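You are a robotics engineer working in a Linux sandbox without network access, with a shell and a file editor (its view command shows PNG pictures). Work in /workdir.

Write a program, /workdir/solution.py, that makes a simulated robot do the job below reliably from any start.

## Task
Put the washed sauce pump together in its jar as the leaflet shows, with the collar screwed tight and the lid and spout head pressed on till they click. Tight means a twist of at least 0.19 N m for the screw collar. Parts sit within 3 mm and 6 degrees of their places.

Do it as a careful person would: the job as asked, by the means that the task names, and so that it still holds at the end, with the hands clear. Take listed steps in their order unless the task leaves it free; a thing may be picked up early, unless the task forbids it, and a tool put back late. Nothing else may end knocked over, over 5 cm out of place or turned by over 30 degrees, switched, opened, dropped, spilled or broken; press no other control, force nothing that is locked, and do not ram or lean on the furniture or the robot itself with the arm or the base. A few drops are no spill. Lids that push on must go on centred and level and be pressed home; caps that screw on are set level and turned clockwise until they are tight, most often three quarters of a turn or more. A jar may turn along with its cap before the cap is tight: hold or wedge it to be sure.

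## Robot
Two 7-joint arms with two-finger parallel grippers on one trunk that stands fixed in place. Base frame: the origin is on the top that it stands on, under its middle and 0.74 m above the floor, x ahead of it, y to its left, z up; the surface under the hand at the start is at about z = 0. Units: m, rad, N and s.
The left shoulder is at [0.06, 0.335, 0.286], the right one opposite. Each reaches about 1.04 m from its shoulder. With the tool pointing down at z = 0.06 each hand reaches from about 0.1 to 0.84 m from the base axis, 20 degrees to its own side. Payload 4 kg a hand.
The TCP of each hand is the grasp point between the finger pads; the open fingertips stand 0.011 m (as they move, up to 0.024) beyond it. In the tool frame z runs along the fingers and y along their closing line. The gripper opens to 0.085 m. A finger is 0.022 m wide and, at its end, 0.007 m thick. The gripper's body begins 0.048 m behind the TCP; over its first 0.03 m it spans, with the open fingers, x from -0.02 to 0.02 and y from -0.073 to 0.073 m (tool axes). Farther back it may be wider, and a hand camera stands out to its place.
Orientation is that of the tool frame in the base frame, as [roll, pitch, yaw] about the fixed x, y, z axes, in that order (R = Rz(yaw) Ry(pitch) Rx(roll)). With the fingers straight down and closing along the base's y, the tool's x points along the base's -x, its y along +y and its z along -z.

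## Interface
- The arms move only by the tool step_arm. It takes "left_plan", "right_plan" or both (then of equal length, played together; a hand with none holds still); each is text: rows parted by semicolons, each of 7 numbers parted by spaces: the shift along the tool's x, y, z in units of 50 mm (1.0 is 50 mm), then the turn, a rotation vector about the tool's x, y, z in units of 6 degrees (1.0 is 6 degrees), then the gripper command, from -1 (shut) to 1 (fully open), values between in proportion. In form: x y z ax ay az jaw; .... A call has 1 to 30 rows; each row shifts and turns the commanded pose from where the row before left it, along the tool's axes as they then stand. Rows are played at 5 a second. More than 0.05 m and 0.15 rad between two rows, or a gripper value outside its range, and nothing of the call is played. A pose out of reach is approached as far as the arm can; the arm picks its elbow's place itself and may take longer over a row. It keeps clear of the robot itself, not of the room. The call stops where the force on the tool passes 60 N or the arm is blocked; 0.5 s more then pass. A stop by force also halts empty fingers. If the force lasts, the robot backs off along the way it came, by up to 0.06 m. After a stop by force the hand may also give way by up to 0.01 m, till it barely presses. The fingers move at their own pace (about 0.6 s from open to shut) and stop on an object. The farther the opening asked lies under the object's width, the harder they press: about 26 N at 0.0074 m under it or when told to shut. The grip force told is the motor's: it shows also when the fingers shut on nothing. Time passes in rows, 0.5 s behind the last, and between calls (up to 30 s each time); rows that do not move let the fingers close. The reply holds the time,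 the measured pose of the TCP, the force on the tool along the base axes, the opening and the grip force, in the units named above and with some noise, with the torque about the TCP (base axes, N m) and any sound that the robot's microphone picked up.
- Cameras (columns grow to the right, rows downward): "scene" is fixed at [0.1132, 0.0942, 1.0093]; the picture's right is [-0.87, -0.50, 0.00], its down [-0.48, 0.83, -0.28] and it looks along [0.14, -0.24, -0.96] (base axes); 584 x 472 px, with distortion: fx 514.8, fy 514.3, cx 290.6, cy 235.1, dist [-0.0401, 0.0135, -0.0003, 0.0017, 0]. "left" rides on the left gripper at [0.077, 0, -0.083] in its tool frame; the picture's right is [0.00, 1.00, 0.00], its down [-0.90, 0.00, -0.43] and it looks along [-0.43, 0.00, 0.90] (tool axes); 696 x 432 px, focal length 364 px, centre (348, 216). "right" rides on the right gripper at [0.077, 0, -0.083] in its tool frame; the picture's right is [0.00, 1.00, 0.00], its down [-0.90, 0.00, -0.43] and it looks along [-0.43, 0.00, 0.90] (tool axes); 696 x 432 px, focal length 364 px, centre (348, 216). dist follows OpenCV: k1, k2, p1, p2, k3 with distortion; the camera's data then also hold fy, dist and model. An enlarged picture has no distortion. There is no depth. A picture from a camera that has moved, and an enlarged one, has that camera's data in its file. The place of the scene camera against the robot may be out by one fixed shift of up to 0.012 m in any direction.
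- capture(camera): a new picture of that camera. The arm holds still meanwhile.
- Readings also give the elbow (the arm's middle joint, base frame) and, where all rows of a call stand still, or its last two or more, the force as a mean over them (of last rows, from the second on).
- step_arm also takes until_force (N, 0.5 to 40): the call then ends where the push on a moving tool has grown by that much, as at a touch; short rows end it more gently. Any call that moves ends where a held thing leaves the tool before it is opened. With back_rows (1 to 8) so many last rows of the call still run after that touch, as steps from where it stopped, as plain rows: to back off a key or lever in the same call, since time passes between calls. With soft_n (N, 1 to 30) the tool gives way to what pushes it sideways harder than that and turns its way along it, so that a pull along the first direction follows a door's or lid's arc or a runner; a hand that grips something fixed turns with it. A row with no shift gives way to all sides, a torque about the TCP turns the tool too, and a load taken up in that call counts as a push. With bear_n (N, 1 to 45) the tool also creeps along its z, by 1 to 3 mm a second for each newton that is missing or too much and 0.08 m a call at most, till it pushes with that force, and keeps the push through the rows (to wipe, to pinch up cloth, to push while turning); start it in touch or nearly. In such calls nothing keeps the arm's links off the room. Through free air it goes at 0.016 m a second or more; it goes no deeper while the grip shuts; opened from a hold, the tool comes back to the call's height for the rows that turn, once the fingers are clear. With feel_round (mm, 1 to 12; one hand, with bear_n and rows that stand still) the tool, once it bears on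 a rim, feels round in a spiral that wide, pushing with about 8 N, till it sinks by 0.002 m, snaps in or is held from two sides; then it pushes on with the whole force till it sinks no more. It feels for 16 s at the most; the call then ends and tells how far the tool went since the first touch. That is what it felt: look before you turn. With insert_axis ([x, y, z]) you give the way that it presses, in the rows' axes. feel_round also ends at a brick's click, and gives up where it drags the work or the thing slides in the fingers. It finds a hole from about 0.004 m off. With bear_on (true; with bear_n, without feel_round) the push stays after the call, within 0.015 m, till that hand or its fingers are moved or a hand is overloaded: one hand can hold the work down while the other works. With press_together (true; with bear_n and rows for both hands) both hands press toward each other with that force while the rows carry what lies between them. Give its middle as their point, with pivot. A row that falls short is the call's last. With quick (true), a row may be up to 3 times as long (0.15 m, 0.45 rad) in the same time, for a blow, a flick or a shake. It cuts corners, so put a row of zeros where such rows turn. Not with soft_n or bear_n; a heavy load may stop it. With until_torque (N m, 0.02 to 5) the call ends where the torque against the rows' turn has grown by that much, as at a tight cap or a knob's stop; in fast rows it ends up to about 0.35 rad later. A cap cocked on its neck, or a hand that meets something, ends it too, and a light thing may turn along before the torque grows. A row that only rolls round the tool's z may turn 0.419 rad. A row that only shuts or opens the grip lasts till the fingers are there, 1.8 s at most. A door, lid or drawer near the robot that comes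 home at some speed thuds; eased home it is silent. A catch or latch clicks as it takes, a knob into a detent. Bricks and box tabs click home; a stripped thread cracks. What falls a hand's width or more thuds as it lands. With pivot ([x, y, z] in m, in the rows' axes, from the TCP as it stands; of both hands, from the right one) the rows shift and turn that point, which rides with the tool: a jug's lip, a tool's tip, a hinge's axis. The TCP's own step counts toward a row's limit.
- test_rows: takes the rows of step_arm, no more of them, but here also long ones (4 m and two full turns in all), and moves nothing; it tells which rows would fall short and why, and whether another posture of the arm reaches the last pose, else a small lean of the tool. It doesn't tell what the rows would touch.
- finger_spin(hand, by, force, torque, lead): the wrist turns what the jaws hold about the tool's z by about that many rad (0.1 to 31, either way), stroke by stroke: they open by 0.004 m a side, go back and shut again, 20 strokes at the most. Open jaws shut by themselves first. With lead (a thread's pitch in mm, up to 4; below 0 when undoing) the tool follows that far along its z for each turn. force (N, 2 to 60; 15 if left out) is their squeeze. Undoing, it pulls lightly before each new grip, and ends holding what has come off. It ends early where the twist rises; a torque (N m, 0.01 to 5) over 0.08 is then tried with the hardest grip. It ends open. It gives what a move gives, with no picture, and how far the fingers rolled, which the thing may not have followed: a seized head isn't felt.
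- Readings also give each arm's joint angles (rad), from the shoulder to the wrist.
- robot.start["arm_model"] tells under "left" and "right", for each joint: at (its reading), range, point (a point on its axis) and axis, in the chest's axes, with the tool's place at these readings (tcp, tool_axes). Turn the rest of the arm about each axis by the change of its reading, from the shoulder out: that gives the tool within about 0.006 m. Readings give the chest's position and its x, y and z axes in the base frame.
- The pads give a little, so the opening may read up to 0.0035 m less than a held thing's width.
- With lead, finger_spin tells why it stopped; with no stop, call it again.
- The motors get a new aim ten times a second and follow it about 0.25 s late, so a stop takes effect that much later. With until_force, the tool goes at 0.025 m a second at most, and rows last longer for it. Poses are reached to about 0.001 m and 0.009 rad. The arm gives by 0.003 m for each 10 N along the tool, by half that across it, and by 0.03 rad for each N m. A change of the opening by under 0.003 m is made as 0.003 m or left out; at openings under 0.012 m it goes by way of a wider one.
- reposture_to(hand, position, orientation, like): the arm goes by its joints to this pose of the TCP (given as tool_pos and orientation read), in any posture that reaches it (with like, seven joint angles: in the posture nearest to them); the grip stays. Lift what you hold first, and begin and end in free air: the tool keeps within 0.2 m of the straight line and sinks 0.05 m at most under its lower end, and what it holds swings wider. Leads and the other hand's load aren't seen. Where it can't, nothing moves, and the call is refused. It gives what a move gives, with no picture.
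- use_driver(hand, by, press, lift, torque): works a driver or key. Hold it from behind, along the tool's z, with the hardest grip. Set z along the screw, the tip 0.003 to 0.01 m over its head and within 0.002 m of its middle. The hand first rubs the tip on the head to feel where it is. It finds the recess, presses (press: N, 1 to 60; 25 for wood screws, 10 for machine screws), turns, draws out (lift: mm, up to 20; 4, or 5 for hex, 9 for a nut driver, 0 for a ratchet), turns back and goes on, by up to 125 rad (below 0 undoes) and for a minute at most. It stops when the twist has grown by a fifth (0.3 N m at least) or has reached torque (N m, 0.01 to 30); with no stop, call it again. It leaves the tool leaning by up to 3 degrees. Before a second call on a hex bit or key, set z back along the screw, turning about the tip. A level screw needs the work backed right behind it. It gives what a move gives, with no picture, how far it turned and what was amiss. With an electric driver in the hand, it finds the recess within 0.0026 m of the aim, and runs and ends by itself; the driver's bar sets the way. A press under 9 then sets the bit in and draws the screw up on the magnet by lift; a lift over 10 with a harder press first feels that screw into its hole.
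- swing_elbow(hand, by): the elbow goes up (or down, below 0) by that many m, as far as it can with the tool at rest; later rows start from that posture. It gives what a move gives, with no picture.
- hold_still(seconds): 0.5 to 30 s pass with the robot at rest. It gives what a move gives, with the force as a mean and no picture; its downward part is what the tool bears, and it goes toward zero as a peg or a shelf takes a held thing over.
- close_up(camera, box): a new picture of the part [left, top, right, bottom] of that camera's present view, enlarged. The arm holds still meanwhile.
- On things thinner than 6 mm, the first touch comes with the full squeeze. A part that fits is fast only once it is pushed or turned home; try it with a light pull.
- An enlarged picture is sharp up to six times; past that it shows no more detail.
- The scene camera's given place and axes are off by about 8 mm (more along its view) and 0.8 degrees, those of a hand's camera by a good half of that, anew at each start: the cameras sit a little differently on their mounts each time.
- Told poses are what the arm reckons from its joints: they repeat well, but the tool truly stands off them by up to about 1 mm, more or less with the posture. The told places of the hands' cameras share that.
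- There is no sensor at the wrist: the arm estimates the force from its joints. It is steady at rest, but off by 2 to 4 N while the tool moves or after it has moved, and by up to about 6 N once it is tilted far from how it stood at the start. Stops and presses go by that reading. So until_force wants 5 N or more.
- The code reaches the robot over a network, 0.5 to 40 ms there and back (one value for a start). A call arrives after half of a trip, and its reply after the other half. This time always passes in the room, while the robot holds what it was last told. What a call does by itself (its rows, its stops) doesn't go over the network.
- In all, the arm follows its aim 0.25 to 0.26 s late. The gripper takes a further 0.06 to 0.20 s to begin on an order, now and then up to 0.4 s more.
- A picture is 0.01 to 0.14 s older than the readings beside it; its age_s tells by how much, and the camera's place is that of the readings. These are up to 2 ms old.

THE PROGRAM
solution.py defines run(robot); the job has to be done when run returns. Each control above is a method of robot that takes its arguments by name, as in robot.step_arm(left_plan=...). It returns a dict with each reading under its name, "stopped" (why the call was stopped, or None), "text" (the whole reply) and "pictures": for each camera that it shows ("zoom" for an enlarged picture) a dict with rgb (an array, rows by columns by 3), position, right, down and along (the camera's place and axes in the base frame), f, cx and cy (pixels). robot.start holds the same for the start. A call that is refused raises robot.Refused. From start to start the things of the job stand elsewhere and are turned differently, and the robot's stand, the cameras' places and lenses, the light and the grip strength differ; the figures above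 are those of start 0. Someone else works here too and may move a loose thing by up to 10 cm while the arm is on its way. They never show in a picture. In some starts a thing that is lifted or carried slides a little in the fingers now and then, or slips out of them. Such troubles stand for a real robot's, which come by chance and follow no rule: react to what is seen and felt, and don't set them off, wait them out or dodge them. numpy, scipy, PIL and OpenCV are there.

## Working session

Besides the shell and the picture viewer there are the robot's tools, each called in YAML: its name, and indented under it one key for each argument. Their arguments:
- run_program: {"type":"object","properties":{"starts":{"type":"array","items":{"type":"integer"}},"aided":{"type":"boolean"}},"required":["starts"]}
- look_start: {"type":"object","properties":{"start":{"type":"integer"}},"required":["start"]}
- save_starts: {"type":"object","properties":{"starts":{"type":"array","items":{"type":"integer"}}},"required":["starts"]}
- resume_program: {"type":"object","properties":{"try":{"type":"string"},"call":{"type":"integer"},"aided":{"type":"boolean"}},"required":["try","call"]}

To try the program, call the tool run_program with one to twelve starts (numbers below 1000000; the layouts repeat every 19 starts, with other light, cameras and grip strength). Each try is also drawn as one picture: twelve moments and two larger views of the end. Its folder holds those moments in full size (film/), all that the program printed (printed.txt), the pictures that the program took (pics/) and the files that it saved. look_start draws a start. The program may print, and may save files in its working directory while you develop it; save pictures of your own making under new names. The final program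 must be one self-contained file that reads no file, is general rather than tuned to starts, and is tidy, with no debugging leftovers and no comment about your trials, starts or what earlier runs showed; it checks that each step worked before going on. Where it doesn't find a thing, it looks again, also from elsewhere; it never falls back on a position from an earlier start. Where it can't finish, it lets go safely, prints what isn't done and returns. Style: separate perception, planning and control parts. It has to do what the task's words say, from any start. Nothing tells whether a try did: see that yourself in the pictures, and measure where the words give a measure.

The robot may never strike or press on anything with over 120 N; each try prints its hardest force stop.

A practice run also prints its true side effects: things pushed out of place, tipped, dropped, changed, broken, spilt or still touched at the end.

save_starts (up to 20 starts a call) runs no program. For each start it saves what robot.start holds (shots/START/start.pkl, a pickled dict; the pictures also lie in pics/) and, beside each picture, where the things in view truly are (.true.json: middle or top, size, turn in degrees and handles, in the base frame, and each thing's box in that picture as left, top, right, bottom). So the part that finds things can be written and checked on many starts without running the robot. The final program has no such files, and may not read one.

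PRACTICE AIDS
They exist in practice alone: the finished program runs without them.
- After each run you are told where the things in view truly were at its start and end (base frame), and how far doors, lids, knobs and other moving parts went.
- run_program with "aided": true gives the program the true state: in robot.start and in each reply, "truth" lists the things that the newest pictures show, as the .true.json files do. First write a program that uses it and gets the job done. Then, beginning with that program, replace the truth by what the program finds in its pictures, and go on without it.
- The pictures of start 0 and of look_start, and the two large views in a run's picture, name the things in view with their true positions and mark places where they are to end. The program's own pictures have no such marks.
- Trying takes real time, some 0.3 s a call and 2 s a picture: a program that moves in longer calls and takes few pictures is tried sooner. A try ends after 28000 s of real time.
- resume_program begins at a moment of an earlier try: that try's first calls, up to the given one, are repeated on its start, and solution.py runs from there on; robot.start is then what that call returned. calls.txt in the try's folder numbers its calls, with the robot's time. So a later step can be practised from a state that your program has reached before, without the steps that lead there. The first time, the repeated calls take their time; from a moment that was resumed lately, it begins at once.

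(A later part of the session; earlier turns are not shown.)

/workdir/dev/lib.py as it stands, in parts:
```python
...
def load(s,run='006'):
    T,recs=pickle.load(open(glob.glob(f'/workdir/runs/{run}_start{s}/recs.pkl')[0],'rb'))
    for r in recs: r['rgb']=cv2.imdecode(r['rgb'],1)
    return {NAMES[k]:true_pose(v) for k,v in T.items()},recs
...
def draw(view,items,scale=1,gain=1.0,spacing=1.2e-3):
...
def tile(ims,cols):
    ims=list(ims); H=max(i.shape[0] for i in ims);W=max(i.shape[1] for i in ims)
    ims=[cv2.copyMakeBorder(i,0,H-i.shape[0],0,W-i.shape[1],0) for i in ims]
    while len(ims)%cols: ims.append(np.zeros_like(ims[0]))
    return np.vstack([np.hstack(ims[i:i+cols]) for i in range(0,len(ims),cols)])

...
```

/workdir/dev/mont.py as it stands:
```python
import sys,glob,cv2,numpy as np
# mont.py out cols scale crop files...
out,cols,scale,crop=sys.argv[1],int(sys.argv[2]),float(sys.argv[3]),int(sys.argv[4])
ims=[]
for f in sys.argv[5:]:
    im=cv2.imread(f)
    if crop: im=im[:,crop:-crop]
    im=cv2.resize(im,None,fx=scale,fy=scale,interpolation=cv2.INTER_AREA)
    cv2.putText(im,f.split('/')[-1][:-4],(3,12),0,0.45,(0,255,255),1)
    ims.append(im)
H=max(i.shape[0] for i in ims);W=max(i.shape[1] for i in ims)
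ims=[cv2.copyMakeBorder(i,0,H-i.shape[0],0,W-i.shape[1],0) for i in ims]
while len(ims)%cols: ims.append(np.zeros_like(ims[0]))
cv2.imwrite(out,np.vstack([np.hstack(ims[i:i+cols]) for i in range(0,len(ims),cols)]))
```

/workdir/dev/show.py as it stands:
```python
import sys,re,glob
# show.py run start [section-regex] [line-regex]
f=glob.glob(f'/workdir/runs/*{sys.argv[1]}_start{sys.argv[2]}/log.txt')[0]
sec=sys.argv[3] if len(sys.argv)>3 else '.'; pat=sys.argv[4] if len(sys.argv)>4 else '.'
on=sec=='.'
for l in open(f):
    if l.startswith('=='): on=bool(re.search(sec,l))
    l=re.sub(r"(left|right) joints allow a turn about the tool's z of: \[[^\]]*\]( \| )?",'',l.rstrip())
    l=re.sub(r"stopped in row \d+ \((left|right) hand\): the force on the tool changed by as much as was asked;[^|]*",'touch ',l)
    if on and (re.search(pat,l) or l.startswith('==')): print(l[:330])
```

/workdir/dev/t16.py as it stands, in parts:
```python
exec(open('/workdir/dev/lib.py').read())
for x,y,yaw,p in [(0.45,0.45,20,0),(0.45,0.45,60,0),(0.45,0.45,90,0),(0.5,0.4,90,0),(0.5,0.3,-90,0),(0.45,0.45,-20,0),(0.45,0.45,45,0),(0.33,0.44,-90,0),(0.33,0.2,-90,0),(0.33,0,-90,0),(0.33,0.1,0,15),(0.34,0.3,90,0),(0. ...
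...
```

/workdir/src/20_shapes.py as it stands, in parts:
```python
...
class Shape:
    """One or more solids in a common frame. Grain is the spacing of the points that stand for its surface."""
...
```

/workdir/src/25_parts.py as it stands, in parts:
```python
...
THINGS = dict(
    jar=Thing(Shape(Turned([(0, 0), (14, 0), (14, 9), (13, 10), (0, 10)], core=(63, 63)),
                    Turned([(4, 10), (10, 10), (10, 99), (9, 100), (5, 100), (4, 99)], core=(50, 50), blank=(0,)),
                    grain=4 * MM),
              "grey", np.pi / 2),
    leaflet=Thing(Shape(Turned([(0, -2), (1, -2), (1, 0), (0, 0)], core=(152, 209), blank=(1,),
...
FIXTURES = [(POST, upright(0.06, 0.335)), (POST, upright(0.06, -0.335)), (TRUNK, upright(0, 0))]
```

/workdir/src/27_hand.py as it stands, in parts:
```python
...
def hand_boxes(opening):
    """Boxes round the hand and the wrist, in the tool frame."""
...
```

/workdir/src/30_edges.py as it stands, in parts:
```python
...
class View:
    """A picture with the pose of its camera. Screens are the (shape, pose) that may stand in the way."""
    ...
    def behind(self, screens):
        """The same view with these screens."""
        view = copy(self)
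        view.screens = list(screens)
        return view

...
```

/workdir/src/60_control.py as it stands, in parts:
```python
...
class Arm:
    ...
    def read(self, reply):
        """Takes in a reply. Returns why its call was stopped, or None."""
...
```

```bash
cd /workdir && python3 dev/show.py 016 31 'survey' ' F [a-z]|!!|\*\*' | cut -c1-200; python3 dev/show.py 016 31 'lid' | cut -c1-220;  python3 dev/show.py 016 31 'barrel' | cut -c1-220 | head -90
```

```text
== survey
   F scan jar views 1 0.56 err -0.4 -8.8 0.3 tilt 0.0/0 dyaw 0.1 ; 0.24 err -204.2 239.3 0.3 tilt 0.0/0 dyaw 1.9 cpu 1.6
   F fit_resting jar pic 8 sup 0.60 d -2.1 10.4 0.0 err -2.5 1.6 0.3 tilt 0.1/0 dyaw -0.1 cpu 0.2
   F calibrate n 8 sup 0.75 shift [ 0.8227 -2.6982  4.229 ] rot [3.6984 3.5452 3.862 ] err 0.4 0.1 0.4 tilt 0.1/0 dyaw -0.3 cpu 4.0
   F calibrate n 6 sup 0.75 shift [ 1.0654  3.0591 -4.8896] rot [4.4573 3.2123 1.621 ] err 0.1 -0.1 0.2 tilt 0.0/0 dyaw -0.2 cpu 3.0
   F scan leaflet views 8 0.60 err 108.2 5.6 -0.5 tilt 0.0/0 dyaw 180.0 ; 0.57 err 2.4 -0.8 -0.5 tilt 0.0/0 dyaw 0.2 cpu 9.1
   F scan lid views 8 0.64 err 0.1 0.0 0.3 tilt 0.1/0 dyaw 0.3 ; 0.28 err 393.1 -383.3 0.0 tilt 0.0/0 dyaw -0.8 cpu 6.5
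   F scan spout views 8 0.59 err 0.1 -2.1 0.1 tilt 0.0/0 dyaw 0.4 ; 0.42 err 40.3 -59.9 -0.1 tilt 0.0/0 dyaw 171.0 cpu 2.7
   F scan bush views 8 0.79 err -1.2 0.3 -0.3 tilt 0.0/0 ; 0.23 err 5.7 -12.4 -0.5 tilt 0.0/0 cpu 1.2
   F scan ring views 8 0.76 err -0.6 0.9 0.1 tilt 0.1/0 cpu 0.8
   F scan collar views 8 0.70 err -0.2 -1.0 -0.1 tilt 0.1/0 ; 0.30 err 298.9 -491.4 0.0 tilt 0.0/0 cpu 1.9
   F scan barrel views 8 0.64 err -0.0 1.0 0.2 tilt 0.1/0 ; 0.12 err 185.6 615.2 0.0 tilt 0.3/0 cpu 1.9
   F scan rest views 8 0.56 err -0.6 -0.7 -0.6 tilt 0.0/0 dyaw 0.1 ; 0.27 err -32.2 322.1 0.0 tilt 0.0/0 dyaw -1.2 cpu 7.0
   F scan spring views 8 0.36 err -1.5 -4.1 0.0 tilt 0.0/0 ; 0.16 err 255.7 -234.8 -0.0 tilt 0.0/0 cpu 5.7
   F scan plunger views 8 0.40 err 0.1 -1.3 -0.0 tilt 0.1/0 ; 0.20 err 293.5 104.6 0.0 tilt 0.4/0 cpu 2.1
   F scan ball views 8 0.46 err -1.0 -1.6 -0.1 tilt 0.0/0 ; 0.18 err -123.1 223.1 -0.1 tilt 0.0/0 cpu 2.2
   F face_label yaw -3.2 true -3.0 cpu 0.2
== lid real 121 cpu 52
  94 repo l t269.6 p 231.7 273.5 319.8 F 0.8 0.4 0.1 Tz 0.000 w 85.2 g 0  lid:232 274 17 y-3 t0
  95 hold l t270.6 p 232.0 273.3 319.9 F 0.8 0.4 0.0 Tz 0.000 w 85.2 g 0  lid:232 274 17 y-3 t0
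   F fit_resting lid pic 96 sup 0.85 d -0.3 -1.2 0.0 err -0.2 -1.2 0.3 tilt 0.1/0 dyaw 0.2 cpu 0.3
   F rate spout 0.64 cpu 0.1
   F rate bush - cpu 0.0
   F rate ring - cpu 0.0
   F rate collar 0.66 cpu 0.1
   F rate barrel - cpu 0.0
   F rate rest - cpu 0.0
   F rate spring 0.31 cpu 0.2
   F rate plunger - cpu 0.0
   F rate ball - cpu 0.0
   F plan_insertion lid left pitch 0.35/0.35 cost 1.18 open 0.064 to [0.462  0.0858 0.1348] cpu 0.6
  98 step l t273.8 p 232.0 273.3 319.9 F 0.7 0.4 0.2 Tz -0.020 w 64.5 g 0  lid:232 274 17 y-3 t0  
  99 repo l t281.7 p 236.9 272.6 320.1 F -0.5 0.6 -1.7 Tz 0.060 w 64.5 g 0  lid:232 274 17 y-3 t0
  100 step l t283.8 p 236.0 272.8 92.3 F -0.5 0.6 -0.4 Tz 0.110 w 64.5 g 0  lid:232 274 17 y-3 t0  
  101 hold l t284.8 p 236.2 272.6 93.1 F -0.4 0.6 -0.5 Tz 0.070 w 64.5 g 0  lid:232 274 17 y-3 t0
   F fit_resting lid pic 102 sup 0.79 d 0.2 1.1 0.1 err -0.0 -0.2 0.4 tilt 0.1/0 dyaw 0.3 cpu 0.3
  103 step l t287.9 p 236.6 273.7 42.5 F 0.4 0.9 1.0 Tz 0.050 w 64.5 g 0 {'until_force': 10} lid:232 274 17 y-3 t0  
  104 hold l t288.9 p 236.9 273.7 42.7 F 0.4 1.0 0.9 Tz 0.060 w 64.5 g 0  lid:232 274 17 y-3 t0
   F fit_resting lid pic 105 sup 0.81 d 0.0 0.3 -0.1 err -0.0 0.1 0.3 tilt 0.2/0 dyaw 0.3 cpu 0.2
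  106 step l t289.9 p 236.8 273.7 42.7 F 0.3 1.0 0.9 Tz 0.050 w 64.5 g 0  lid:232 274 17 y-3 t0  
  107 step l t291.8 p 236.6 273.7 42.0 F -0.2 1.3 0.3 Tz 0.100 w 44.1 g 34  lid:232 273 17 y-3 t0  
  108 hold l t292.8 p 236.6 273.7 42.0 F -0.2 1.4 0.3 Tz 0.110 w 44.1 g 34  lid:232 273 17 y-3 t0
  109 step l t299.4 p 450.4 95.0 206.0 F 0.1 1.9 -1.8 Tz 0.080 w 44.1 g 33  lid:445 95 181 y-3 t0  
  110 step l t300.3 p 462.3 85.7 191.1 F -0.2 1.5 -0.8 Tz 0.220 w 44.1 g 33  lid:457 86 167 y-3 t0  
  111 hold l t301.3 p 462.3 85.9 191.6 F -0.2 1.5 -0.6 Tz 0.190 w 44.1 g 34  lid:457 86 167 y-3 t0
   F fit_held lid pic 112 sup 0.77 d -0.5 -0.3 0.3 err 0.3 0.1 0.2 tilt 0.2/0 dyaw 0.2 cpu 0.5
   F fit_resting jar pic 113 sup 0.80 d 0.6 0.5 0.3 err 0.7 0.4 0.5 tilt 0.0/0 dyaw -0.3 cpu 0.3
  114 step l t303.6 p 462.3 85.7 156.5 F 0.4 0.5 -0.5 Tz 0.070 w 44.1 g 33  lid:457 86 132 y-3 t0  
  115 step l t304.7 p 462.9 86.4 145.6 F 0.3 0.5 -0.9 Tz 0.020 w 44.1 g 34 {'until_force': 8} lid:458 86 121 y-3 t0  
  116 hold l t305.7 p 462.8 86.4 145.3 F 0.1 0.5 -0.9 Tz 0.010 w 44.1 g 33  lid:458 86 121 y-3 t0
  117 step l t306.4 p 462.7 86.1 146.2 F 0.4 0.1 -1.4 Tz 0.010 w 44.1 g 33  lid:457 86 122 y-3 t0  
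  118 hold l t307.4 p 462.8 86.1 145.9 F 0.4 0.1 -1.4 Tz 0.000 w 44.1 g 34  lid:457 86 121 y-3 t0
  119 step l t308.2 p 462.8 86.4 145.5 F 0.2 0.1 -1.0 Tz 0.030 w 44.1 g 34  lid:458 86 121 y-3 t0  
  120 step l t310.0 p 462.7 86.1 135.0 F -0.4 1.4 0.9 Tz 0.060 w 44.1 g 33 {'until_force': 8} lid:458 86 110 y-3 t0 STOP touch 
  121 step l t312.5 p 462.3 86.3 133.4 F -4.1 4.6 16.4 Tz -0.040 w 43.5 g 33 {'until_force': 22} lid:457 86 109 y-3 t0  heard: snap
  122 step l t314.6 p 462.3 86.3 133.4 F 0.5 0.9 0.4 Tz 0.040 w 65.1 g 0  lid:457 86 109 y-3 t0  
  123 step l t315.9 p 462.7 86.5 176.3 F -0.2 1.4 -1.1 Tz 0.090 w 65.1 g 0  lid:457 86 109 y-3 t0  
  124 step l t317.5 p 462.7 86.6 320.4 F -0.6 0.7 -1.6 Tz 0.010 w 65.1 g 0  lid:457 86 109 y-3 t0  
  125 repo l t319.4 p 458.1 86.0 320.2 F -0.4 0.9 -0.7 Tz 0.040 w 65.1 g 0  lid:457 86 109 y-3 t0
  126 step l t321.1 p 457.6 86.3 183.6 F 0.0 0.5 0.0 Tz 0.080 w 65.1 g 0  lid:457 86 109 y-3 t0  
  127 hold l t322.1 p 457.7 86.3 183.9 F 0.0 0.6 -0.1 Tz 0.080 w 65.1 g 0  lid:457 86 109 y-3 t0
   F fit_threaded lid pic 128 sup 0.75 d -0.4 0.1 0.4 err 0.3 0.5 0.4 tilt 0.2/0 dyaw -0.1 cpu 0.2
  129 step l t324.3 p 457.7 86.3 183.9 F 0.0 0.5 0.0 Tz 0.080 w 32.1 g 0  lid:457 86 109 y-3 t0  
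  130 step l t325.8 p 457.2 86.7 320.9 F 0.4 0.3 -0.6 Tz -0.020 w 32.1 g 0  lid:457 86 109 y-3 t0  
  131 repo l t326.5 p 457.3 86.6 320.4 F 0.5 0.3 -0.6 Tz 0.010 w 32.1 g 0  lid:457 86 109 y-3 t0
  132 step l t328.2 p 457.2 86.6 164.8 F -0.1 0.3 0.4 Tz 0.020 w 32.1 g 0  lid:457 86 109 y-3 t0  
  133 step l t329.3 p 457.3 86.3 152.1 F -0.9 0.5 0.9 Tz 0.030 w 32.1 g 0 {'until_force': 8} lid:457 86 109 y-3 t0  
  134 step l t333.7 p 456.9 85.8 149.8 F -1.6 1.5 3.2 Tz 0.090 w 27.9 g 0 {'until_force': 28} lid:457 86 109 y-3 t0 STOP touch 
  135 step l t335.1 p 458.2 87.7 189.6 F 0.6 1.0 -1.2 Tz -0.100 w 32.1 g 0  lid:457 86 109 y-3 t0  
  136 step l t336.7 p 457.6 86.8 319.1 F -0.1 0.8 -0.2 Tz -0.010 w 32.1 g 0  lid:457 86 109 y-3 t0  
  137 repo l t337.4 p 457.6 86.7 320.0 F -0.3 0.9 0.1 Tz -0.040 w 32.1 g 0  lid:457 86 109 y-3 t0
  138 step l t338.9 p 457.4 86.3 190.0 F -0.4 0.2 1.0 Tz 0.050 w 32.1 g 0  lid:457 86 109 y-3 t0  
  139 hold l t340.0 p 457.4 86.3 189.9 F -0.4 0.2 1.0 Tz 0.050 w 32.1 g 0  lid:457 86 109 y-3 t0
   F fit_threaded lid pic 140 sup 0.75 d -0.5 0.1 0.4 err 0.2 0.4 0.4 tilt 0.1/0 dyaw -0.2 cpu 0.2
!! The lid is in.
== barrel real 156 cpu 55
  141 step l t341.7 p 457.1 86.5 320.8 F 0.0 1.5 -1.7 Tz -0.040 w 32.1 g 0  barrel:385 -377 61 y55 t0  
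  142 repo l t345.0 p 330.1 440.5 379.7 F 0.4 0.6 0.8 Tz -0.010 w 32.1 g 0  barrel:385 -377 61 y55 t0
  143 repo r t346.6 p 385.3 -375.6 319.9 F -0.6 0.0 2.7 Tz -0.070 w 85.2 g 0  barrel:385 -377 61 y55 t0
  144 hold r t347.6 p 384.9 -375.8 319.7 F -0.6 0.1 1.9 Tz -0.030 w 85.2 g 0  barrel:385 -377 61 y55 t0
   F fit_resting barrel pic 145 sup 0.86 d -0.3 -0.9 0.3 err -0.3 0.1 0.5 tilt 0.1/0 cpu 0.1
   F rate spout - cpu 0.0
   F rate bush 0.79 cpu 0.1
   F rate ring 0.72 cpu 0.1
   F rate collar - cpu 0.0
   F rate rest 0.52 cpu 0.1
   F rate spring - cpu 0.0
   F rate plunger 0.45 cpu 0.1
   F rate ball 0.41 cpu 0.0
   F plan_insertion barrel right pitch 0.00/0.00 cost 0.02 open 0.062 to [0.4577 0.0863 0.1491] cpu 0.6
  147 step r t350.6 p 384.9 -375.8 319.7 F -0.8 0.3 2.1 Tz -0.060 w 62.1 g 0  barrel:385 -377 61 y55 t0  
  148 repo r t353.5 p 384.7 -376.7 320.4 F 0.2 -0.9 1.4 Tz -0.040 w 62.1 g 0  barrel:385 -377 61 y55 t0
  149 step r t355.1 p 384.8 -376.4 180.9 F 0.3 -0.8 0.7 Tz 0.130 w 62.1 g 0  barrel:385 -377 61 y55 t0  
  150 hold r t356.1 p 384.9 -376.5 181.4 F 0.2 -0.7 0.5 Tz 0.110 w 62.4 g 0  barrel:385 -377 61 y55 t0
   F fit_resting barrel pic 151 sup 0.83 d 0.9 0.1 0.6 err 0.6 0.3 1.1 tilt 0.2/0 cpu 0.1
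  152 step r t358.9 p 385.4 -377.0 131.5 F 0.9 -0.7 2.5 Tz 0.010 w 62.1 g 0 {'until_force': 10} barrel:385 -377 61 y55 t0  
  153 hold r t360.0 p 385.5 -377.0 131.8 F 0.9 -0.5 2.6 Tz 0.010 w 62.1 g 0  barrel:385 -377 61 y55 t0
   F fit_resting barrel pic 154 sup 0.76 d -0.0 0.2 -0.2 err 0.5 0.5 0.9 tilt 0.2/0 cpu 0.1
  155 step r t360.8 p 385.4 -377.0 131.8 F 1.1 -0.6 2.6 Tz 0.010 w 62.1 g 0  barrel:385 -377 61 y55 t0  
  156 step r t362.8 p 385.5 -377.0 131.9 F 0.9 -0.6 2.6 Tz 0.010 w 41.7 g 34  barrel:385 -377 61 y55 t0  
  157 hold r t363.8 p 385.5 -377.1 131.9 F 0.9 -0.7 2.7 Tz 0.010 w 41.7 g 34  barrel:385 -377 61 y55 t0
  158 step r t370.3 p 426.2 -115.9 307.3 F -1.7 -0.6 -0.3 Tz 0.100 w 41.7 g 34  barrel:426 -116 237 y88 t0  
  159 step r t373.9 p 457.7 86.3 307.3 F -0.3 -1.7 1.1 Tz 0.080 w 41.7 g 34  barrel:457 87 237 y114 t1  
  160 hold r t374.9 p 457.7 86.0 307.5 F -0.4 -1.9 0.9 Tz 0.080 w 41.7 g 34  barrel:457 86 237 y114 t1
   F fit_held barrel pic 161 sup 0.76 d 0.4 -0.3 0.1 err 0.2 0.4 0.7 tilt 0.5/1 cpu 0.3
   F fit_resting lid pic 162 sup 0.82 d 0.3 -0.9 -0.1 err 0.4 -0.5 0.3 tilt 0.2/0 dyaw -0.1 cpu 0.3
  163 step r t376.8 p 457.5 84.8 271.5 F 0.2 -1.3 0.0 Tz 0.000 w 41.7 g 34  barrel:457 85 201 y114 t0  
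  164 step r t377.9 p 457.6 84.6 260.6 F -1.5 -1.9 0.4 Tz 0.020 w 41.7 g 34 {'until_force': 8} barrel:457 85 190 y114 t0  
  165 hold r t379.0 p 457.4 84.7 260.9 F -1.6 -2.0 0.5 Tz 0.040 w 41.7 g 34  barrel:457 85 190 y114 t0
  166 step r t379.7 p 457.5 85.9 260.8 F -1.0 -0.9 1.7 Tz 0.000 w 41.7 g 33  barrel:457 86 190 y114 t0  
  167 hold r t380.7 p 457.5 85.9 261.3 F -1.5 -1.2 0.6 Tz 0.000 w 41.7 g 33  barrel:457 86 191 y114 t0
  168 step r t381.4 p 457.5 86.0 261.3 F -1.3 -1.4 -0.3 Tz -0.070 w 41.7 g 34  barrel:457 85 191 y114 t0  
  169 step r t388.1 p 457.6 86.0 171.5 F -2.7 1.9 3.2 Tz 0.080 w 41.7 g 33 {'until_force': 8} barrel:457 86 101 y114 t0  
  170 step r t390.0 p 457.3 86.2 151.3 F -3.3 2.2 1.3 Tz 0.150 w 41.7 g 34 {'until_force': 8} barrel:458 86 81 y115 t1  
  171 step r t392.7 p 457.2 86.4 151.0 F -1.2 -2.0 -0.3 Tz 0.140 w 61.5 g 0  barrel:457 86 75 y115 t0  
  172 step r t393.9 p 458.2 84.7 191.2 F -1.2 -0.2 -0.1 Tz -0.020 w 61.5 g 0  barrel:457 86 75 y115 t0  
  173 step r t395.4 p 458.2 84.3 318.3 F 0.1 -3.4 0.7 Tz -0.090 w 61.5 g 0  barrel:457 86 75 y115 t0  
  174 repo r t397.0 p 457.4 85.7 320.3 F 0.3 -2.3 1.4 Tz -0.110 w 61.5 g 0  barrel:457 86 75 y115 t0
  175 step r t398.3 p 458.2 85.3 201.2 F -0.8 -1.5 -0.1 Tz -0.110 w 61.5 g 0  barrel:457 86 75 y115 t0  
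  176 hold r t399.3 p 457.9 85.7 201.5 F -1.3 -1.2 -0.7 Tz -0.100 w 61.5 g 0  barrel:457 86 75 y115 t0
   F fit_threaded barrel pic 177 sup 0.90 d 0.6 1.6 2.6 err 1.6 1.1 2.6 tilt 0.6/0 cpu 0.1
  178 step r t401.4 p 457.9 85.7 201.5 F -1.1 -1.2 -0.6 Tz -0.100 w 27.6 g 0  barrel:457 86 75 y115 t0  
  179 step r t402.8 p 458.2 85.3 320.2 F 0.4 0.8 -0.5 Tz 0.050 w 27.6 g 0  barrel:457 86 75 y115 t0  
  180 repo r t403.5 p 458.3 86.4 320.7 F 0.2 -0.9 2.3 Tz 0.000 w 27.6 g 0  barrel:457 86 75 y115 t0
  181 step r t405.0 p 458.6 87.3 177.2 F -0.8 -1.0 1.1 Tz 0.080 w 27.6 g 0  barrel:457 86 75 y115 t0  
  182 step r t406.1 p 457.7 86.6 164.0 F -1.6 -2.1 1.2 Tz 0.110 w 27.6 g 0 {'until_force': 8} barrel:457 86 75 y115 t0  
  183 step r t408.5 p 457.7 86.9 159.7 F -1.1 -1.4 1.7 Tz -0.020 w 27.6 g 0 {'until_force': 15} barrel:458 86 75 y115 t0 STOP touch 
  184 step r t409.4 p 457.5 86.4 202.6 F -1.2 -1.4 0.2 Tz 0.170 w 27.6 g 0  barrel:458 86 75 y115 t0  
  185 step r t410.8 p 458.1 86.6 320.2 F -0.1 -2.8 0.8 Tz -0.030 w 27.6 g 0  barrel:458 86 75 y115 t0  
  186 repo r t411.6 p 458.3 85.6 320.2 F 0.1 -2.0 1.1 Tz -0.010 w 27.6 g 0  barrel:458 86 75 y115 t0
  187 step r t412.9 p 458.2 85.6 203.0 F 0.1 -0.1 2.6 Tz 0.010 w 27.6 g 0  barrel:458 86 75 y115 t0  
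  188 hold r t413.9 p 457.9 85.3 202.5 F -0.5 -0.1 2.6 Tz 0.000 w 27.6 g 0  barrel:458 86 75 y115 t0
   F fit_threaded barrel pic 189 sup 0.90 d 0.8 1.4 2.2 err 0.8 0.9 2.2 tilt 0.5/0 cpu 0.1
  190 step r t415.4 p 457.3 85.0 320.4 F -1.0 -0.4 -0.5 Tz 0.050 w 27.6 g 0  barrel:458 86 75 y115 t0  
  191 repo r t419.5 p 329.4 -440.2 379.7 F -1.2 -1.8 -0.4 Tz 0.040 w 27.6 g 0  barrel:458 86 75 y115 t0
  192 repo l t422.2 p 459.0 86.8 319.8 F 0.1 1.6 0.8 Tz 0.050 w 32.1 g 0  barrel:458 86 75 y115 t0
  193 hold l t423.3 p 459.0 86.9 319.8 F 0.1 1.4 0.8 Tz 0.060 w 32.1 g 0  barrel:458 86 75 y115 t0
   F fit_resting barrel pic 194 sup 0.94 d 0.1 -0.6 0.5 err 0.9 0.3 2.6 tilt 0.5/0 cpu 0.1
   F rate spout 0.59 cpu 0.1
   F rate bush 0.82 cpu 0.1
   F rate ring 0.76 cpu 0.1
   F rate collar 0.72 cpu 0.1
   F rate rest 0.57 cpu 0.2
   F rate spring 0.30 cpu 0.2
   F rate plunger 0.45 cpu 0.1
   F rate ball - cpu 0.0
   F plan_insertion barrel left pitch 0.01/nan cost 0.01 open 0.062 to [0.458  0.0855 0.1492] cpu 0.7
  196 step l t426.9 p 459.0 86.9 319.7 F 0.0 1.5 0.9 Tz 0.060 w 62.1 g 0  barrel:458 86 75 y115 t0  
  197 repo l t429.1 p 458.7 86.5 319.6 F -0.2 1.2 0.4 Tz -0.050 w 62.1 g 0  barrel:458 86 75 y115 t0
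  198 step l t430.6 p 458.2 86.0 197.5 F -1.1 0.3 0.1 Tz 0.020 w 62.1 g 0  barrel:458 86 75 y115 t0  
  199 hold l t431.6 p 458.2 85.9 197.5 F -0.9 0.2 -0.3 Tz 0.010 w 62.1 g 0  barrel:458 86 75 y115 t0
   F fit_resting barrel pic 200 sup 0.90 d 0.3 -0.3 0.0 err 1.2 0.0 2.7 tilt 0.5/0 cpu 0.1
  201 step l t434.5 p 458.1 85.8 148.2 F -0.2 0.8 1.1 Tz 0.060 w 62.1 g 0 {'until_force': 10} barrel:458 86 75 y115 t0  
  202 hold l t435.6 p 458.3 85.7 148.6 F -0.2 0.8 1.1 Tz 0.060 w 62.1 g 0  barrel:458 86 75 y115 t0
   F fit_resting barrel pic 203 sup 0.87 d 0.4 -0.3 0.1 err 1.7 -0.3 2.7 tilt 0.5/0 cpu 0.1
  204 step l t436.4 p 459.5 85.7 147.3 F -0.4 0.9 0.7 Tz 0.030 w 62.1 g 0  barrel:458 86 75 y115 t0  
  205 step l t438.4 p 459.0 85.2 147.8 F -1.3 1.0 0.6 Tz -0.070 w 41.1 g 34  barrel:458 86 75 y115 t0  
  206 hold l t439.4 p 459.0 85.2 147.8 F -1.3 0.9 0.5 Tz -0.070 w 41.1 g 34  barrel:458 86 75 y115 t0
  207 step l t442.5 p 458.3 85.8 308.1 F 1.5 1.6 -1.2 Tz 0.030 w 41.1 g 34  barrel:456 86 236 y116 t1  
  208 hold l t443.5 p 458.2 85.8 308.1 F 1.5 1.5 -1.2 Tz 0.020 w 41.1 g 33  barrel:456 86 236 y116 t1
   F fit_held barrel pic 209 sup 0.73 d -1.9 0.4 -1.2 err 0.3 0.5 0.8 tilt 0.9/1 cpu 0.3
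   F fit_resting lid pic 210 sup 0.80 d -0.1 0.9 -0.3 err 0.4 0.3 0.1 tilt 0.0/0 dyaw -0.1 cpu 0.3
  211 step l t445.5 p 458.0 86.1 274.8 F -0.1 0.5 -0.5 Tz 0.020 w 41.1 g 34  barrel:457 87 202 y116 t0  
  212 step l t446.6 p 458.4 85.8 263.6 F 0.0 0.6 0.8 Tz 0.090 w 41.1 g 34 {'until_force': 8} barrel:457 87 191 y116 t0  
  213 hold l t447.7 p 458.4 85.8 264.1 F 0.0 0.6 0.7 Tz 0.100 w 41.1 g 34  barrel:457 87 191 y116 t0Traceback (most recent call last):
  File "/workdir/dev/show.py", line 10, in <module>
    if on and (re.search(pat,l) or l.startswith('==')): print(l[:330])
                                                        ~~~~~^^^^^^^^^
BrokenPipeError: [Errno 32] Broken pipe
```

```bash
cd /workdir && export OMP_NUM_THREADS=1 && cat >> dev/lib.py <<'E'
def records(run,start):
    d=glob.glob(f'/workdir/runs/*{run}_start{start}')[0]
    calls=[int(l.split()[0]) for l in open(d+'/calls.txt') if l.split()[-1] in('capture','close_up')]
    pics=sorted((f for f in glob.glob(d+'/pics/*.png') if not os.path.basename(f).startswith('000')),key=lambda f:int(os.path.basename(f).split('_')[0]))
    m=dict(zip(calls,pics)); recs=pickle.load(open(d+'/fits.pkl','rb'))
    for r in recs: r['file']=m.get(r['pic'])
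    return recs
def view_of(r):
    v=View(dict(rgb=cv2.imread(r['file'])[...,::-1],f=r['f'],cx=r['c'][0],cy=r['c'][1]),r['pose'],r['tt'])
    sc=[]
    for n,p in r['screens']:
        if n=='hand': sc.append((Shape(*hand_boxes(r['opening'])[4:]),p))
        elif n!='fix': sc.append((THINGS[n].shape,p))
    return v.behind(sc+FIXTURES)
E
cat > dev/ov.py <<'E'
exec(open('/workdir/dev/lib.py').read())
# ov.py run start scale cols pic...
run,start,scale,cols=sys.argv[1],sys.argv[2],float(sys.argv[3]),int(sys.argv[4]); pics=[int(a) for a in sys.argv[5:]]
ims=[]
for r in records(run,start):
    if r['pic'] in pics and r['fit']:
        v=view_of(r); im=draw(v,[(THINGS[r['name']].shape,r['fit'][0])],max(scale,1),spacing=2e-3)
        if scale<1: im=cv2.resize(im,None,fx=scale,fy=scale,interpolation=cv2.INTER_AREA)
        cv2.putText(im,f"{r['pic']} {r['kind']} {r['name']} {r['fit'][1]:.2f}",(3,14),0,0.5,(0,255,255),1); ims.append(im)
cv2.imwrite('v/ov.png',tile(ims,cols))
E
ls runs/016_start31/pics/*.png | wc -l; grep -c -E 'capture|close_up' runs/016_start31/calls.txt; python3 dev/ov.py 016 31 1 2 151 161 177 194
```

```text
131
128
```

View /workdir/v/ov.png

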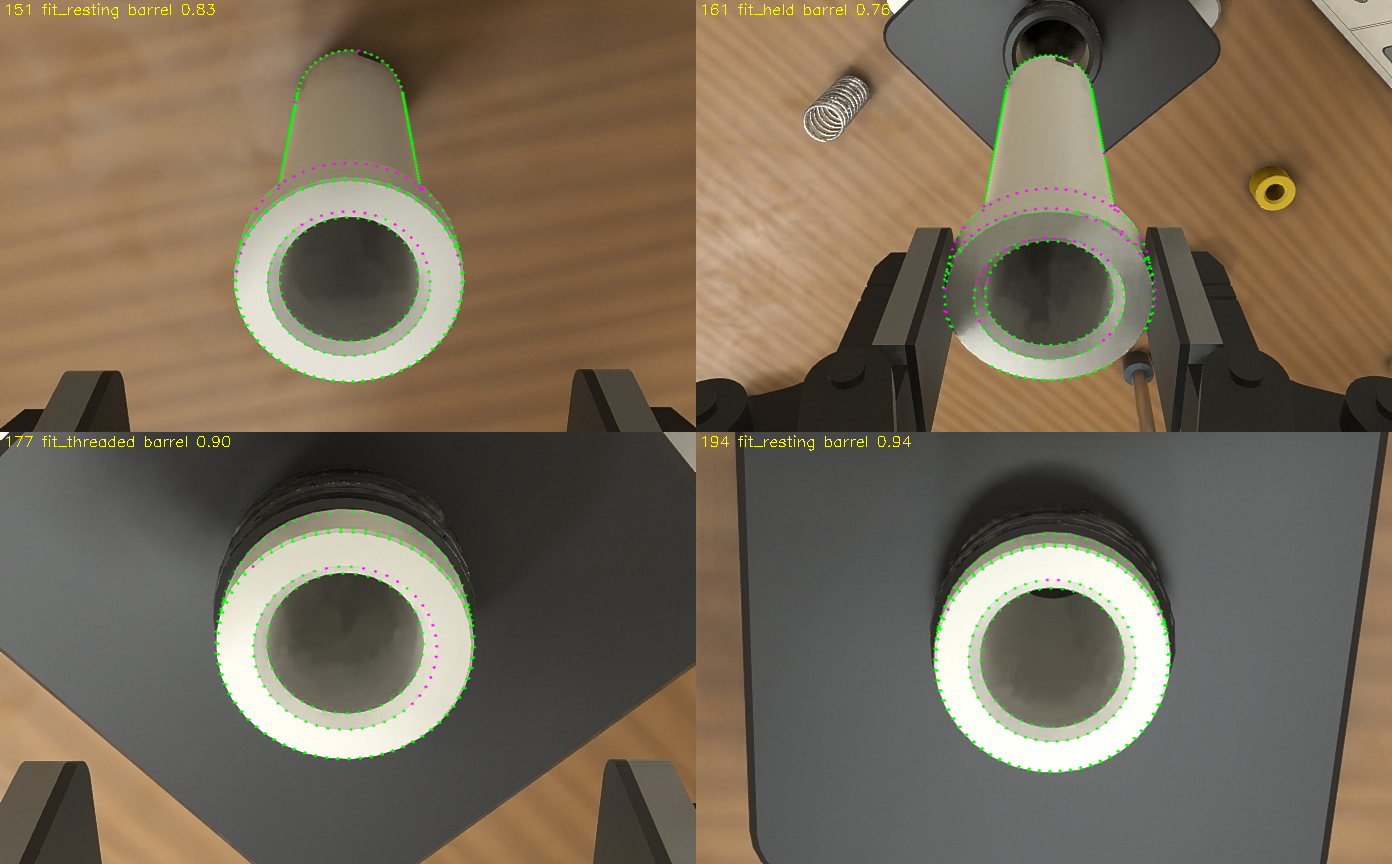

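```bash
cd /workdir && python3 dev/show.py 016 30 'survey' ' F [a-z]|!!|\*\*' | cut -c1-150; python3 dev/show.py 016 30 'lid' ' F [fsp]|!!|\*\*|STOP|heard' | cut -c1-200;  python3 dev/show.py 016 30 'barrel' '!!|\*\*|STOP s|heard|fit_held' | cut -c1-220 | head -40
```

```text
== survey
   F scan jar views 1 0.62 err -7.1 -1.0 0.4 tilt 0.1/0 dyaw 0.6 ; 0.22 err 39.5 205.3 0.0 tilt 0.0/0 dyaw -24.7 cpu 1.3
   F fit_resting jar pic 8 sup 0.59 d 15.3 1.8 0.3 err 8.2 0.8 0.7 tilt 0.1/0 dyaw 0.5 cpu 0.2
   F calibrate n 8 sup 0.76 shift [6.2018 1.7083 5.6048] rot [-0.4918  3.3335  0.9298] err 0.3 0.6 0.7 tilt 0.1/0 dyaw 0.6 cpu 4.0
   F calibrate n 8 sup 0.58 shift [-9.4911 -0.0828  7.3078] rot [ 16.8476  23.2912 -30.6247] err -0.8 0.4 0.8 tilt 0.0/0 dyaw 1.8 cpu 3.9
   F scan leaflet views 8 0.60 err 1.8 12.0 -0.5 tilt 0.2/0 dyaw 2.0 ; 0.49 err 1.5 110.3 -0.5 tilt 0.0/0 dyaw 0.3 cpu 9.8
   F scan lid views 8 0.58 err -0.7 0.4 0.5 tilt 0.2/0 dyaw 0.6 cpu 3.9
   F scan spout views 8 0.64 err -10.2 0.9 -0.1 tilt 0.1/0 dyaw 1.3 ; 0.48 err 10.5 67.4 -0.1 tilt 0.0/0 dyaw -146.6 cpu 2.6
   F scan bush views 8 0.80 err 2.8 -0.1 -0.2 tilt 0.0/0 cpu 0.8
   F scan ring views 8 0.74 err 1.0 3.6 0.1 tilt 0.1/0 cpu 0.8
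   F scan collar views 8 0.73 err -11.5 4.3 -0.1 tilt 0.1/0 ; 0.27 err -113.1 -380.0 0.0 tilt 0.0/0 cpu 1.8
   F scan barrel views 8 0.55 err -6.2 4.7 0.2 tilt 0.1/0 ; 0.12 err -226.0 -8.1 0.0 tilt 0.2/0 cpu 1.5
   F scan rest views 8 0.58 err 0.7 -4.7 -0.1 tilt 0.1/0 dyaw 1.6 cpu 6.2
   F scan spring views 8 0.28 err -9.3 -6.7 0.0 tilt 0.0/0 ; 0.20 err 304.1 -4.7 0.1 tilt 0.1/0 cpu 4.2
   F scan plunger views 8 0.36 err -4.6 4.1 0.1 tilt 0.3/0 ; 0.25 err -61.3 10.3 0.1 tilt 0.5/0 cpu 2.1
   F scan ball views 8 0.45 err -6.6 4.7 -0.1 tilt 0.0/0 ; 0.18 err -89.0 -55.1 -0.1 tilt 0.0/0 cpu 2.1
   F face_label yaw 10.8 true 9.0 cpu 0.1
== lid real 118 cpu 47
   F fit_resting lid pic 102 sup 0.86 d 0.4 0.1 0.2 err -0.3 0.4 0.7 tilt 0.1/0 dyaw 0.5 cpu 0.3
   F plan_insertion lid left pitch 0.35/0.35 cost 1.13 open 0.064 to [0.2067 0.0902 0.1353] cpu 0.1
      ** shifted lid [0.243, 0.316, 0.017] 160.0 -> [0.25, 0.365, 0.017] 172.0 0 tool [0.247, 0.3165, 0.0936]
   F fit_resting lid pic 108 sup 0.08 d 8.6 8.4 -0.3 err 0.3 -47.2 0.4 tilt 0.2/0 dyaw -23.4 cpu 0.3
!! lid: it is no longer where it was seen
   F fit_resting jar pic 112 sup 0.76 d 1.3 0.1 -0.1 err 0.6 0.5 0.6 tilt 0.0/0 dyaw 0.5 cpu 0.3
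   F fit_resting lid pic 115 sup 0.19 d 5.3 11.9 0.0 err -3.0 -43.7 0.7 tilt 0.1/0 dyaw 0.3 cpu 0.3
   F scan lid views 1 0.63 err -0.2 0.4 0.3 tilt 0.1/0 dyaw 0.3 ; 0.30 err 16.6 -0.6 0.3 tilt 0.1/0 dyaw 0.4 cpu 1.5
   F scan lid views 1  cpu 0.1
   F fit_resting lid pic 119 sup 0.89 d 0.4 0.1 0.1 err 0.2 0.5 0.5 tilt 0.1/0 dyaw 0.3 cpu 0.3
   F plan_insertion lid left pitch 0.20/0.20 cost 0.99 open 0.064 to [0.2069 0.092  0.1346] cpu 0.2
   F fit_resting lid pic 125 sup 0.82 d -0.2 -0.4 0.2 err 0.0 0.1 0.7 tilt 0.1/0 dyaw 0.3 cpu 0.3
   F fit_resting lid pic 128 sup 0.75 d -0.1 0.0 0.1 err -0.1 0.1 0.8 tilt 0.2/0 dyaw 0.3 cpu 0.2
   F fit_held lid pic 135 sup 0.77 d 0.4 0.2 -0.1 err -0.2 0.1 0.8 tilt 0.4/0 dyaw 0.5 cpu 0.5
   F fit_resting jar pic 136 sup 0.75 d -0.5 0.2 0.3 err 0.1 0.7 1.0 tilt 0.4/0 dyaw 0.5 cpu 0.3
  143 step l t338.4 p 206.7 91.3 134.8 F -0.3 0.5 1.3 Tz -0.140 w 44.9 g 33 {'until_force': 8} lid:205 94 110 y99 t0 STOP touch 
  144 step l t341.0 p 206.7 91.8 133.4 F -0.7 0.6 2.0 Tz -0.150 w 44.9 g 32 {'until_force': 22} lid:205 94 109 y99 t0 STOP touch | touch 
   F fit_threaded lid pic 151 sup 0.79 d 0.6 -0.0 0.6 err 0.4 0.9 0.6 tilt 0.2/0 dyaw 0.1 cpu 0.2
  157 step l t361.0 p 205.9 94.7 149.4 F 0.9 1.5 3.8 Tz -0.230 w 31.9 g 0 {'until_force': 28} lid:205 94 109 y99 t0 STOP touch 
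   F fit_threaded lid pic 163 sup 0.77 d 0.6 -0.3 0.7 err 0.4 0.6 0.7 tilt 0.2/0 dyaw 0.2 cpu 0.2
!! The lid is in.
== barrel real 164 cpu 54
   F fit_held barrel pic 184 sup 0.26 d -0.1 0.6 1.6 err -3.1 1.1 2.3 tilt 0.3/2 cpu 0.3
!! barrel: it is not between the fingers
   F fit_held barrel pic 269 sup 0.74 d -1.0 2.1 -1.5 err 0.1 0.1 1.5 tilt 0.5/0 cpu 0.3
   F fit_held barrel pic 316 sup 0.74 d -1.4 1.9 -1.8 err 0.6 -0.6 2.1 tilt 0.6/1 cpu 0.3
   F fit_held barrel pic 363 sup 0.73 d -0.7 1.7 -1.4 err 0.5 0.1 1.5 tilt 0.6/0 cpu 0.3
   F fit_held barrel pic 410 sup 0.74 d -1.1 0.9 -1.6 err 0.3 -0.4 1.1 tilt 0.4/0 cpu 0.2
   F fit_held barrel pic 457 sup 0.73 d -1.2 2.7 -2.6 err 1.0 -0.9 2.3 tilt 1.0/1 cpu 0.2
   F fit_held barrel pic 503 sup 0.74 d -0.8 1.2 -1.5 err 0.4 -0.2 1.8 tilt 0.4/0 cpu 0.2
   F fit_held barrel pic 549 sup 0.74 d -0.9 1.5 -1.2 err 0.4 0.1 1.8 tilt 1.1/1 cpu 0.2
  594 step l t908.6 p 207.4 92.3 272.6 F 0.3 0.9 0.0 Tz -0.350 w 0.0 g 24  barrel:205 94 75 y-141 t0 STOP stopped in row 9 (left hand): the held thing left the tool; the commanded pose is now the measured one stopped in 
!! barrel: stopped in row 9 (left hand): the held thing left the tool; the commanded pose is now the measured one
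  630 step l t963.3 p 205.0 92.7 225.0 F 0.7 1.2 -1.6 Tz -0.300 w 0.0 g 25  barrel:205 95 75 y-141 t0 STOP stopped in row 6 (left hand): the held thing left the tool; the commanded pose is now the measured one stopped in
!! barrel: stopped in row 6 (left hand): the held thing left the tool; the commanded pose is now the measured one
   F fit_held barrel pic 670 sup 0.74 d -1.8 0.8 -1.4 err 0.5 -0.4 1.2 tilt 0.4/1 cpu 0.2
!! Stopped: the barrel would not go in. Not put in: barrel, ball, spring, plunger, bush, collar, ring, spout.
```

```bash
cd /workdir && grep -n 'heard' runs/016_start30/log.txt | sed -E 's/joints allow[^|]*\|//g' | awk '{print $2,$3, substr($0,length($0)-30)}' | head; python3 dev/show.py 016 30 'barrel' | cut -c1-180 | sed -n '1,75p' | grep -v 'F rate'
```

```text
144 step e, as far along as the tool got
== barrel real 164 cpu 54
  164 step l t368.6 p 204.2 95.4 319.9 F 0.0 1.1 -0.5 Tz -0.280 w 32.3 g 0  barrel:326 -196 61 y-163 t0  
  165 repo l t372.7 p 329.8 440.6 380.2 F -1.5 -0.5 0.3 Tz -0.070 w 32.3 g 0  barrel:326 -196 61 y-163 t0
  166 repo r t375.7 p 319.7 -191.2 319.2 F -0.9 -2.4 1.0 Tz -0.090 w 85.1 g 0  barrel:326 -196 61 y-163 t0
  167 hold r t376.7 p 320.0 -191.5 319.5 F -0.9 -2.3 1.1 Tz -0.100 w 85.1 g 0  barrel:326 -196 61 y-163 t0
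   F fit_resting barrel pic 168 sup 0.56 d 7.6 -1.8 0.4 err 1.5 2.9 0.6 tilt 0.1/0 cpu 0.1
   F plan_insertion barrel right pitch 0.00/0.00 cost 0.00 open 0.062 to [0.2048 0.0949 0.1493] cpu 0.7
  170 step r t380.2 p 320.0 -191.5 319.5 F -0.9 -2.3 1.0 Tz -0.100 w 62.0 g 0  barrel:326 -196 61 y-163 t0  
  171 repo r t385.5 p 327.1 -193.2 320.0 F 0.1 -1.4 0.9 Tz 0.000 w 62.0 g 0  barrel:326 -196 61 y-163 t0
  172 step r t387.0 p 327.9 -192.9 180.8 F 0.3 -0.4 0.5 Tz -0.080 w 62.5 g 0  barrel:326 -196 61 y-163 t0  
  173 hold r t388.0 p 327.1 -193.1 181.0 F 0.1 0.1 0.8 Tz -0.060 w 62.0 g 0  barrel:326 -196 61 y-163 t0
   F fit_resting barrel pic 174 sup 0.45 d -5.1 -1.2 0.2 err -3.6 1.7 0.8 tilt 0.2/0 cpu 0.1
  175 step r t390.9 p 322.2 -194.7 131.0 F 1.1 -0.7 1.2 Tz -0.210 w 62.0 g 0 {'until_force': 10} barrel:326 -196 61 y-163 t0  
  176 hold r t391.9 p 321.9 -194.8 131.6 F 0.7 -0.3 0.5 Tz -0.230 w 62.0 g 0  barrel:326 -196 61 y-163 t0
   F fit_resting barrel pic 177 sup 0.40 d 0.9 1.7 0.4 err -2.7 3.4 1.2 tilt 0.3/0 cpu 0.1
  178 step r t392.8 p 323.6 -192.9 131.7 F 1.1 -2.1 0.5 Tz -0.200 w 62.0 g 0  barrel:326 -196 61 y-163 t0  
  179 step r t394.7 p 323.6 -192.9 131.6 F 1.0 -2.2 0.6 Tz -0.210 w 42.0 g 33  barrel:325 -194 61 y-163 t2  
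  180 hold r t395.7 p 323.6 -192.9 131.6 F 1.0 -2.2 0.5 Tz -0.210 w 42.0 g 33  barrel:325 -194 61 y-163 t2
  181 step r t402.2 p 221.0 53.4 308.1 F 0.1 -1.4 -1.4 Tz -0.110 w 42.0 g 33  barrel:223 53 238 y-138 t2  
  182 step r t403.6 p 204.1 94.2 308.2 F 0.2 -2.5 0.2 Tz -0.210 w 42.0 g 32  barrel:207 94 238 y-134 t2  
  183 hold r t404.6 p 204.3 94.1 308.1 F 0.3 -2.7 0.2 Tz -0.220 w 42.0 g 33  barrel:207 94 238 y-134 t2
   F fit_held barrel pic 184 sup 0.26 d -0.1 0.6 1.6 err -3.1 1.1 2.3 tilt 0.3/2 cpu 0.3
   F fit_resting lid pic 185 sup 0.57 d -4.2 2.4 -0.1 err -3.8 3.1 0.6 tilt 0.3/0 dyaw 1.7 cpu 0.3
  186 step r t406.5 p 201.2 95.8 271.6 F -0.8 -2.0 0.9 Tz -0.180 w 42.0 g 33  barrel:204 96 202 y-134 t2  
  187 step r t407.6 p 201.4 95.6 260.4 F -0.2 -0.2 0.8 Tz -0.110 w 42.0 g 32 {'until_force': 8} barrel:204 95 190 y-134 t2  
  188 hold r t408.7 p 201.3 95.6 260.7 F -0.3 -0.2 0.8 Tz -0.100 w 42.0 g 33  barrel:204 95 191 y-134 t2
  189 step r t409.4 p 201.9 96.0 258.8 F 0.5 -1.0 0.9 Tz -0.070 w 42.0 g 33  barrel:204 96 189 y-134 t2  
  190 hold r t410.4 p 201.9 95.9 259.2 F 0.1 -1.3 1.2 Tz -0.080 w 42.0 g 32  barrel:204 96 189 y-134 t2
  191 step r t411.1 p 201.5 97.2 260.0 F 0.2 -1.7 1.8 Tz -0.060 w 42.0 g 33  barrel:203 96 190 y-134 t2  
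  192 step r t415.1 p 202.2 96.2 219.0 F -0.2 0.1 0.8 Tz -0.190 w 42.0 g 33 {'until_force': 8} barrel:205 95 149 y-134 t2 STOP touch 
  193 step r t416.8 p 201.4 96.1 218.9 F -0.8 -0.4 0.8 Tz -0.190 w 61.6 g 0  barrel:205 95 149 y-134 t2  
  194 step r t417.9 p 202.0 96.8 263.6 F 0.0 -1.0 -0.4 Tz -0.170 w 61.6 g 0  barrel:205 95 149 y-134 t2  
  195 step r t418.8 p 202.0 96.7 321.0 F 0.2 -2.1 -0.2 Tz -0.180 w 61.6 g 0  barrel:205 95 149 y-134 t2  
  196 repo r t420.4 p 200.1 97.2 319.7 F -0.2 -0.3 0.0 Tz -0.240 w 61.6 g 0  barrel:205 95 149 y-134 t2
  197 step r t421.3 p 200.4 97.1 270.6 F -0.2 -0.9 0.4 Tz -0.090 w 61.6 g 0  barrel:205 95 149 y-134 t2  
  198 hold r t422.4 p 200.2 97.1 271.3 F 0.0 -0.5 0.7 Tz -0.060 w 61.6 g 0  barrel:205 95 149 y-134 t2
   F fit_threaded barrel pic 199 sup 0.60 d 0.6 1.5 80.3 err -3.7 3.5 6.3 tilt 2.2/2 cpu 0.3
  200 step r t424.7 p 200.2 97.1 271.2 F 0.0 -0.5 0.8 Tz -0.060 w 27.5 g 0  barrel:205 95 149 y-134 t2  
  201 step r t425.6 p 200.6 97.0 320.0 F -0.4 -1.1 -1.1 Tz -0.190 w 27.5 g 0  barrel:205 95 149 y-134 t2  
  202 repo r t426.3 p 198.8 98.6 319.9 F 0.6 -2.3 -0.4 Tz -0.150 w 27.5 g 0  barrel:205 95 149 y-134 t2
  203 step r t427.5 p 199.1 98.3 255.3 F 0.9 -0.7 0.0 Tz -0.190 w 27.5 g 0  barrel:205 95 149 y-134 t2  
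  204 step r t428.6 p 199.2 98.1 242.5 F 0.7 0.0 0.5 Tz -0.180 w 27.5 g 0 {'until_force': 8} barrel:205 95 149 y-134 t2  
  205 step r t435.1 p 198.8 98.3 182.1 F 0.2 -0.6 1.2 Tz -0.100 w 27.5 g 0 {'until_force': 15} barrel:205 94 75 y-141 t0  
  206 step r t439.0 p 198.6 98.3 158.9 F 0.3 -1.6 2.6 Tz -0.230 w 27.5 g 0 {'until_force': 15} barrel:205 94 75 y-141 t0 STOP touch 
  207 step r t440.5 p 199.5 97.5 280.6 F 0.2 -1.3 -0.8 Tz -0.170 w 27.5 g 0  barrel:205 94 75 y-141 t0  
  208 step r t441.4 p 200.2 96.7 320.4 F -0.1 -0.7 -1.0 Tz -0.300 w 27.5 g 0  barrel:205 94 75 y-141 t0  
  209 repo r t442.2 p 200.4 96.9 320.1 F -0.1 -0.7 -1.0 Tz -0.300 w 27.5 g 0  barrel:205 94 75 y-141 t0
  210 step r t443.1 p 200.7 97.2 280.9 F -0.8 -1.5 1.0 Tz -0.120 w 27.5 g 0  barrel:205 94 75 y-141 t0  
  211 hold r t444.1 p 200.7 97.1 281.3 F -0.8 -1.5 1.0 Tz -0.120 w 27.5 g 0  barrel:205 94 75 y-141 t0
   F fit_threaded barrel pic 212 sup 0.88 d 2.1 2.0 10.8 err -2.2 5.0 10.8 tilt 0.6/0 cpu 0.4
  213 step r t445.4 p 200.7 97.1 320.4 F -0.2 -1.0 -0.7 Tz -0.140 w 27.5 g 0  barrel:205 94 75 y-141 t0  
  214 repo r t450.2 p 329.5 -440.4 380.1 F 0.2 -0.8 0.5 Tz -0.250 w 27.5 g 0  barrel:205 94 75 y-141 t0
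  215 repo l t454.5 p 202.7 98.7 319.6 F -0.5 0.8 -1.3 Tz 0.000 w 32.3 g 0  barrel:205 94 75 y-141 t0
  216 hold l t455.5 p 203.0 98.9 319.8 F -0.6 0.8 -1.2 Tz -0.020 w 32.3 g 0  barrel:205 94 75 y-141 t0
   F fit_resting barrel pic 217 sup 0.88 d 4.5 -6.3 0.0 err 2.3 -1.3 10.8 tilt 0.6/0 cpu 0.1
   F plan_insertion barrel left pitch 0.01/0.00 cost 0.00 open 0.062 to [0.2007 0.097  0.1495] cpu 0.7
  219 step l t458.6 p 203.0 98.9 319.7 F -0.5 0.7 -1.2 Tz -0.010 w 62.0 g 0  barrel:205 94 75 y-141 t0  
  220 repo l t459.4 p 206.8 92.2 319.5 F -1.5 0.4 -0.1 Tz -0.330 w 62.5 g 0  barrel:205 94 75 y-141 t0
  221 step l t460.7 p 206.5 92.0 205.5 F 0.2 -0.4 0.2 Tz 0.140 w 62.5 g 0  barrel:205 94 75 y-141 t0  
```

```bash
cd /workdir && grep -E 'capture|close_up' runs/016_start30/calls.txt | head -24 | tr '\n' ';'; ls runs/016_start30/pics/*.png | sed -n 4,28p | xargs -n1 basename | tr '\n' ' '; python3 dev/mont.py v/m.png 4 0.5 0 $(ls runs/016_start30/pics/*zoom.png | sed -n 2,17p)
```

```text
4 24.1 s capture;5 24.1 s capture;8 30.7 s close_up;11 38.5 s close_up;14 44.4 s close_up;17 49.6 s close_up;20 55.5 s close_up;24 59.7 s close_up;29 69.0 s close_up;34 78.4 s close_up;39 87.7 s close_up;44 115.5 s close_up;45 115.5 s capture;48 121.6 s close_up;51 127.2 s close_up;54 133.3 s close_up;58 137.1 s close_up;63 146.5 s close_up;68 156.1 s close_up;73 165.6 s close_up;77 183.1 s capture;80 187.4 s capture;83 190.8 s capture;86 206.1 s capture;006_left.png 007_left.png 011_zoom.png 015_zoom.png 019_zoom.png 023_zoom.png 027_zoom.png 032_zoom.png 038_zoom.png 044_zoom.png 050_zoom.png 058_zoom.png 059_right.png 063_zoom.png 067_zoom.png 070_zoom.png 075_zoom.png 081_zoom.png 087_zoom.png 093_zoom.png 098_right.png 101_right.png 104_right.png 108_right.png 113_left.png 
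```

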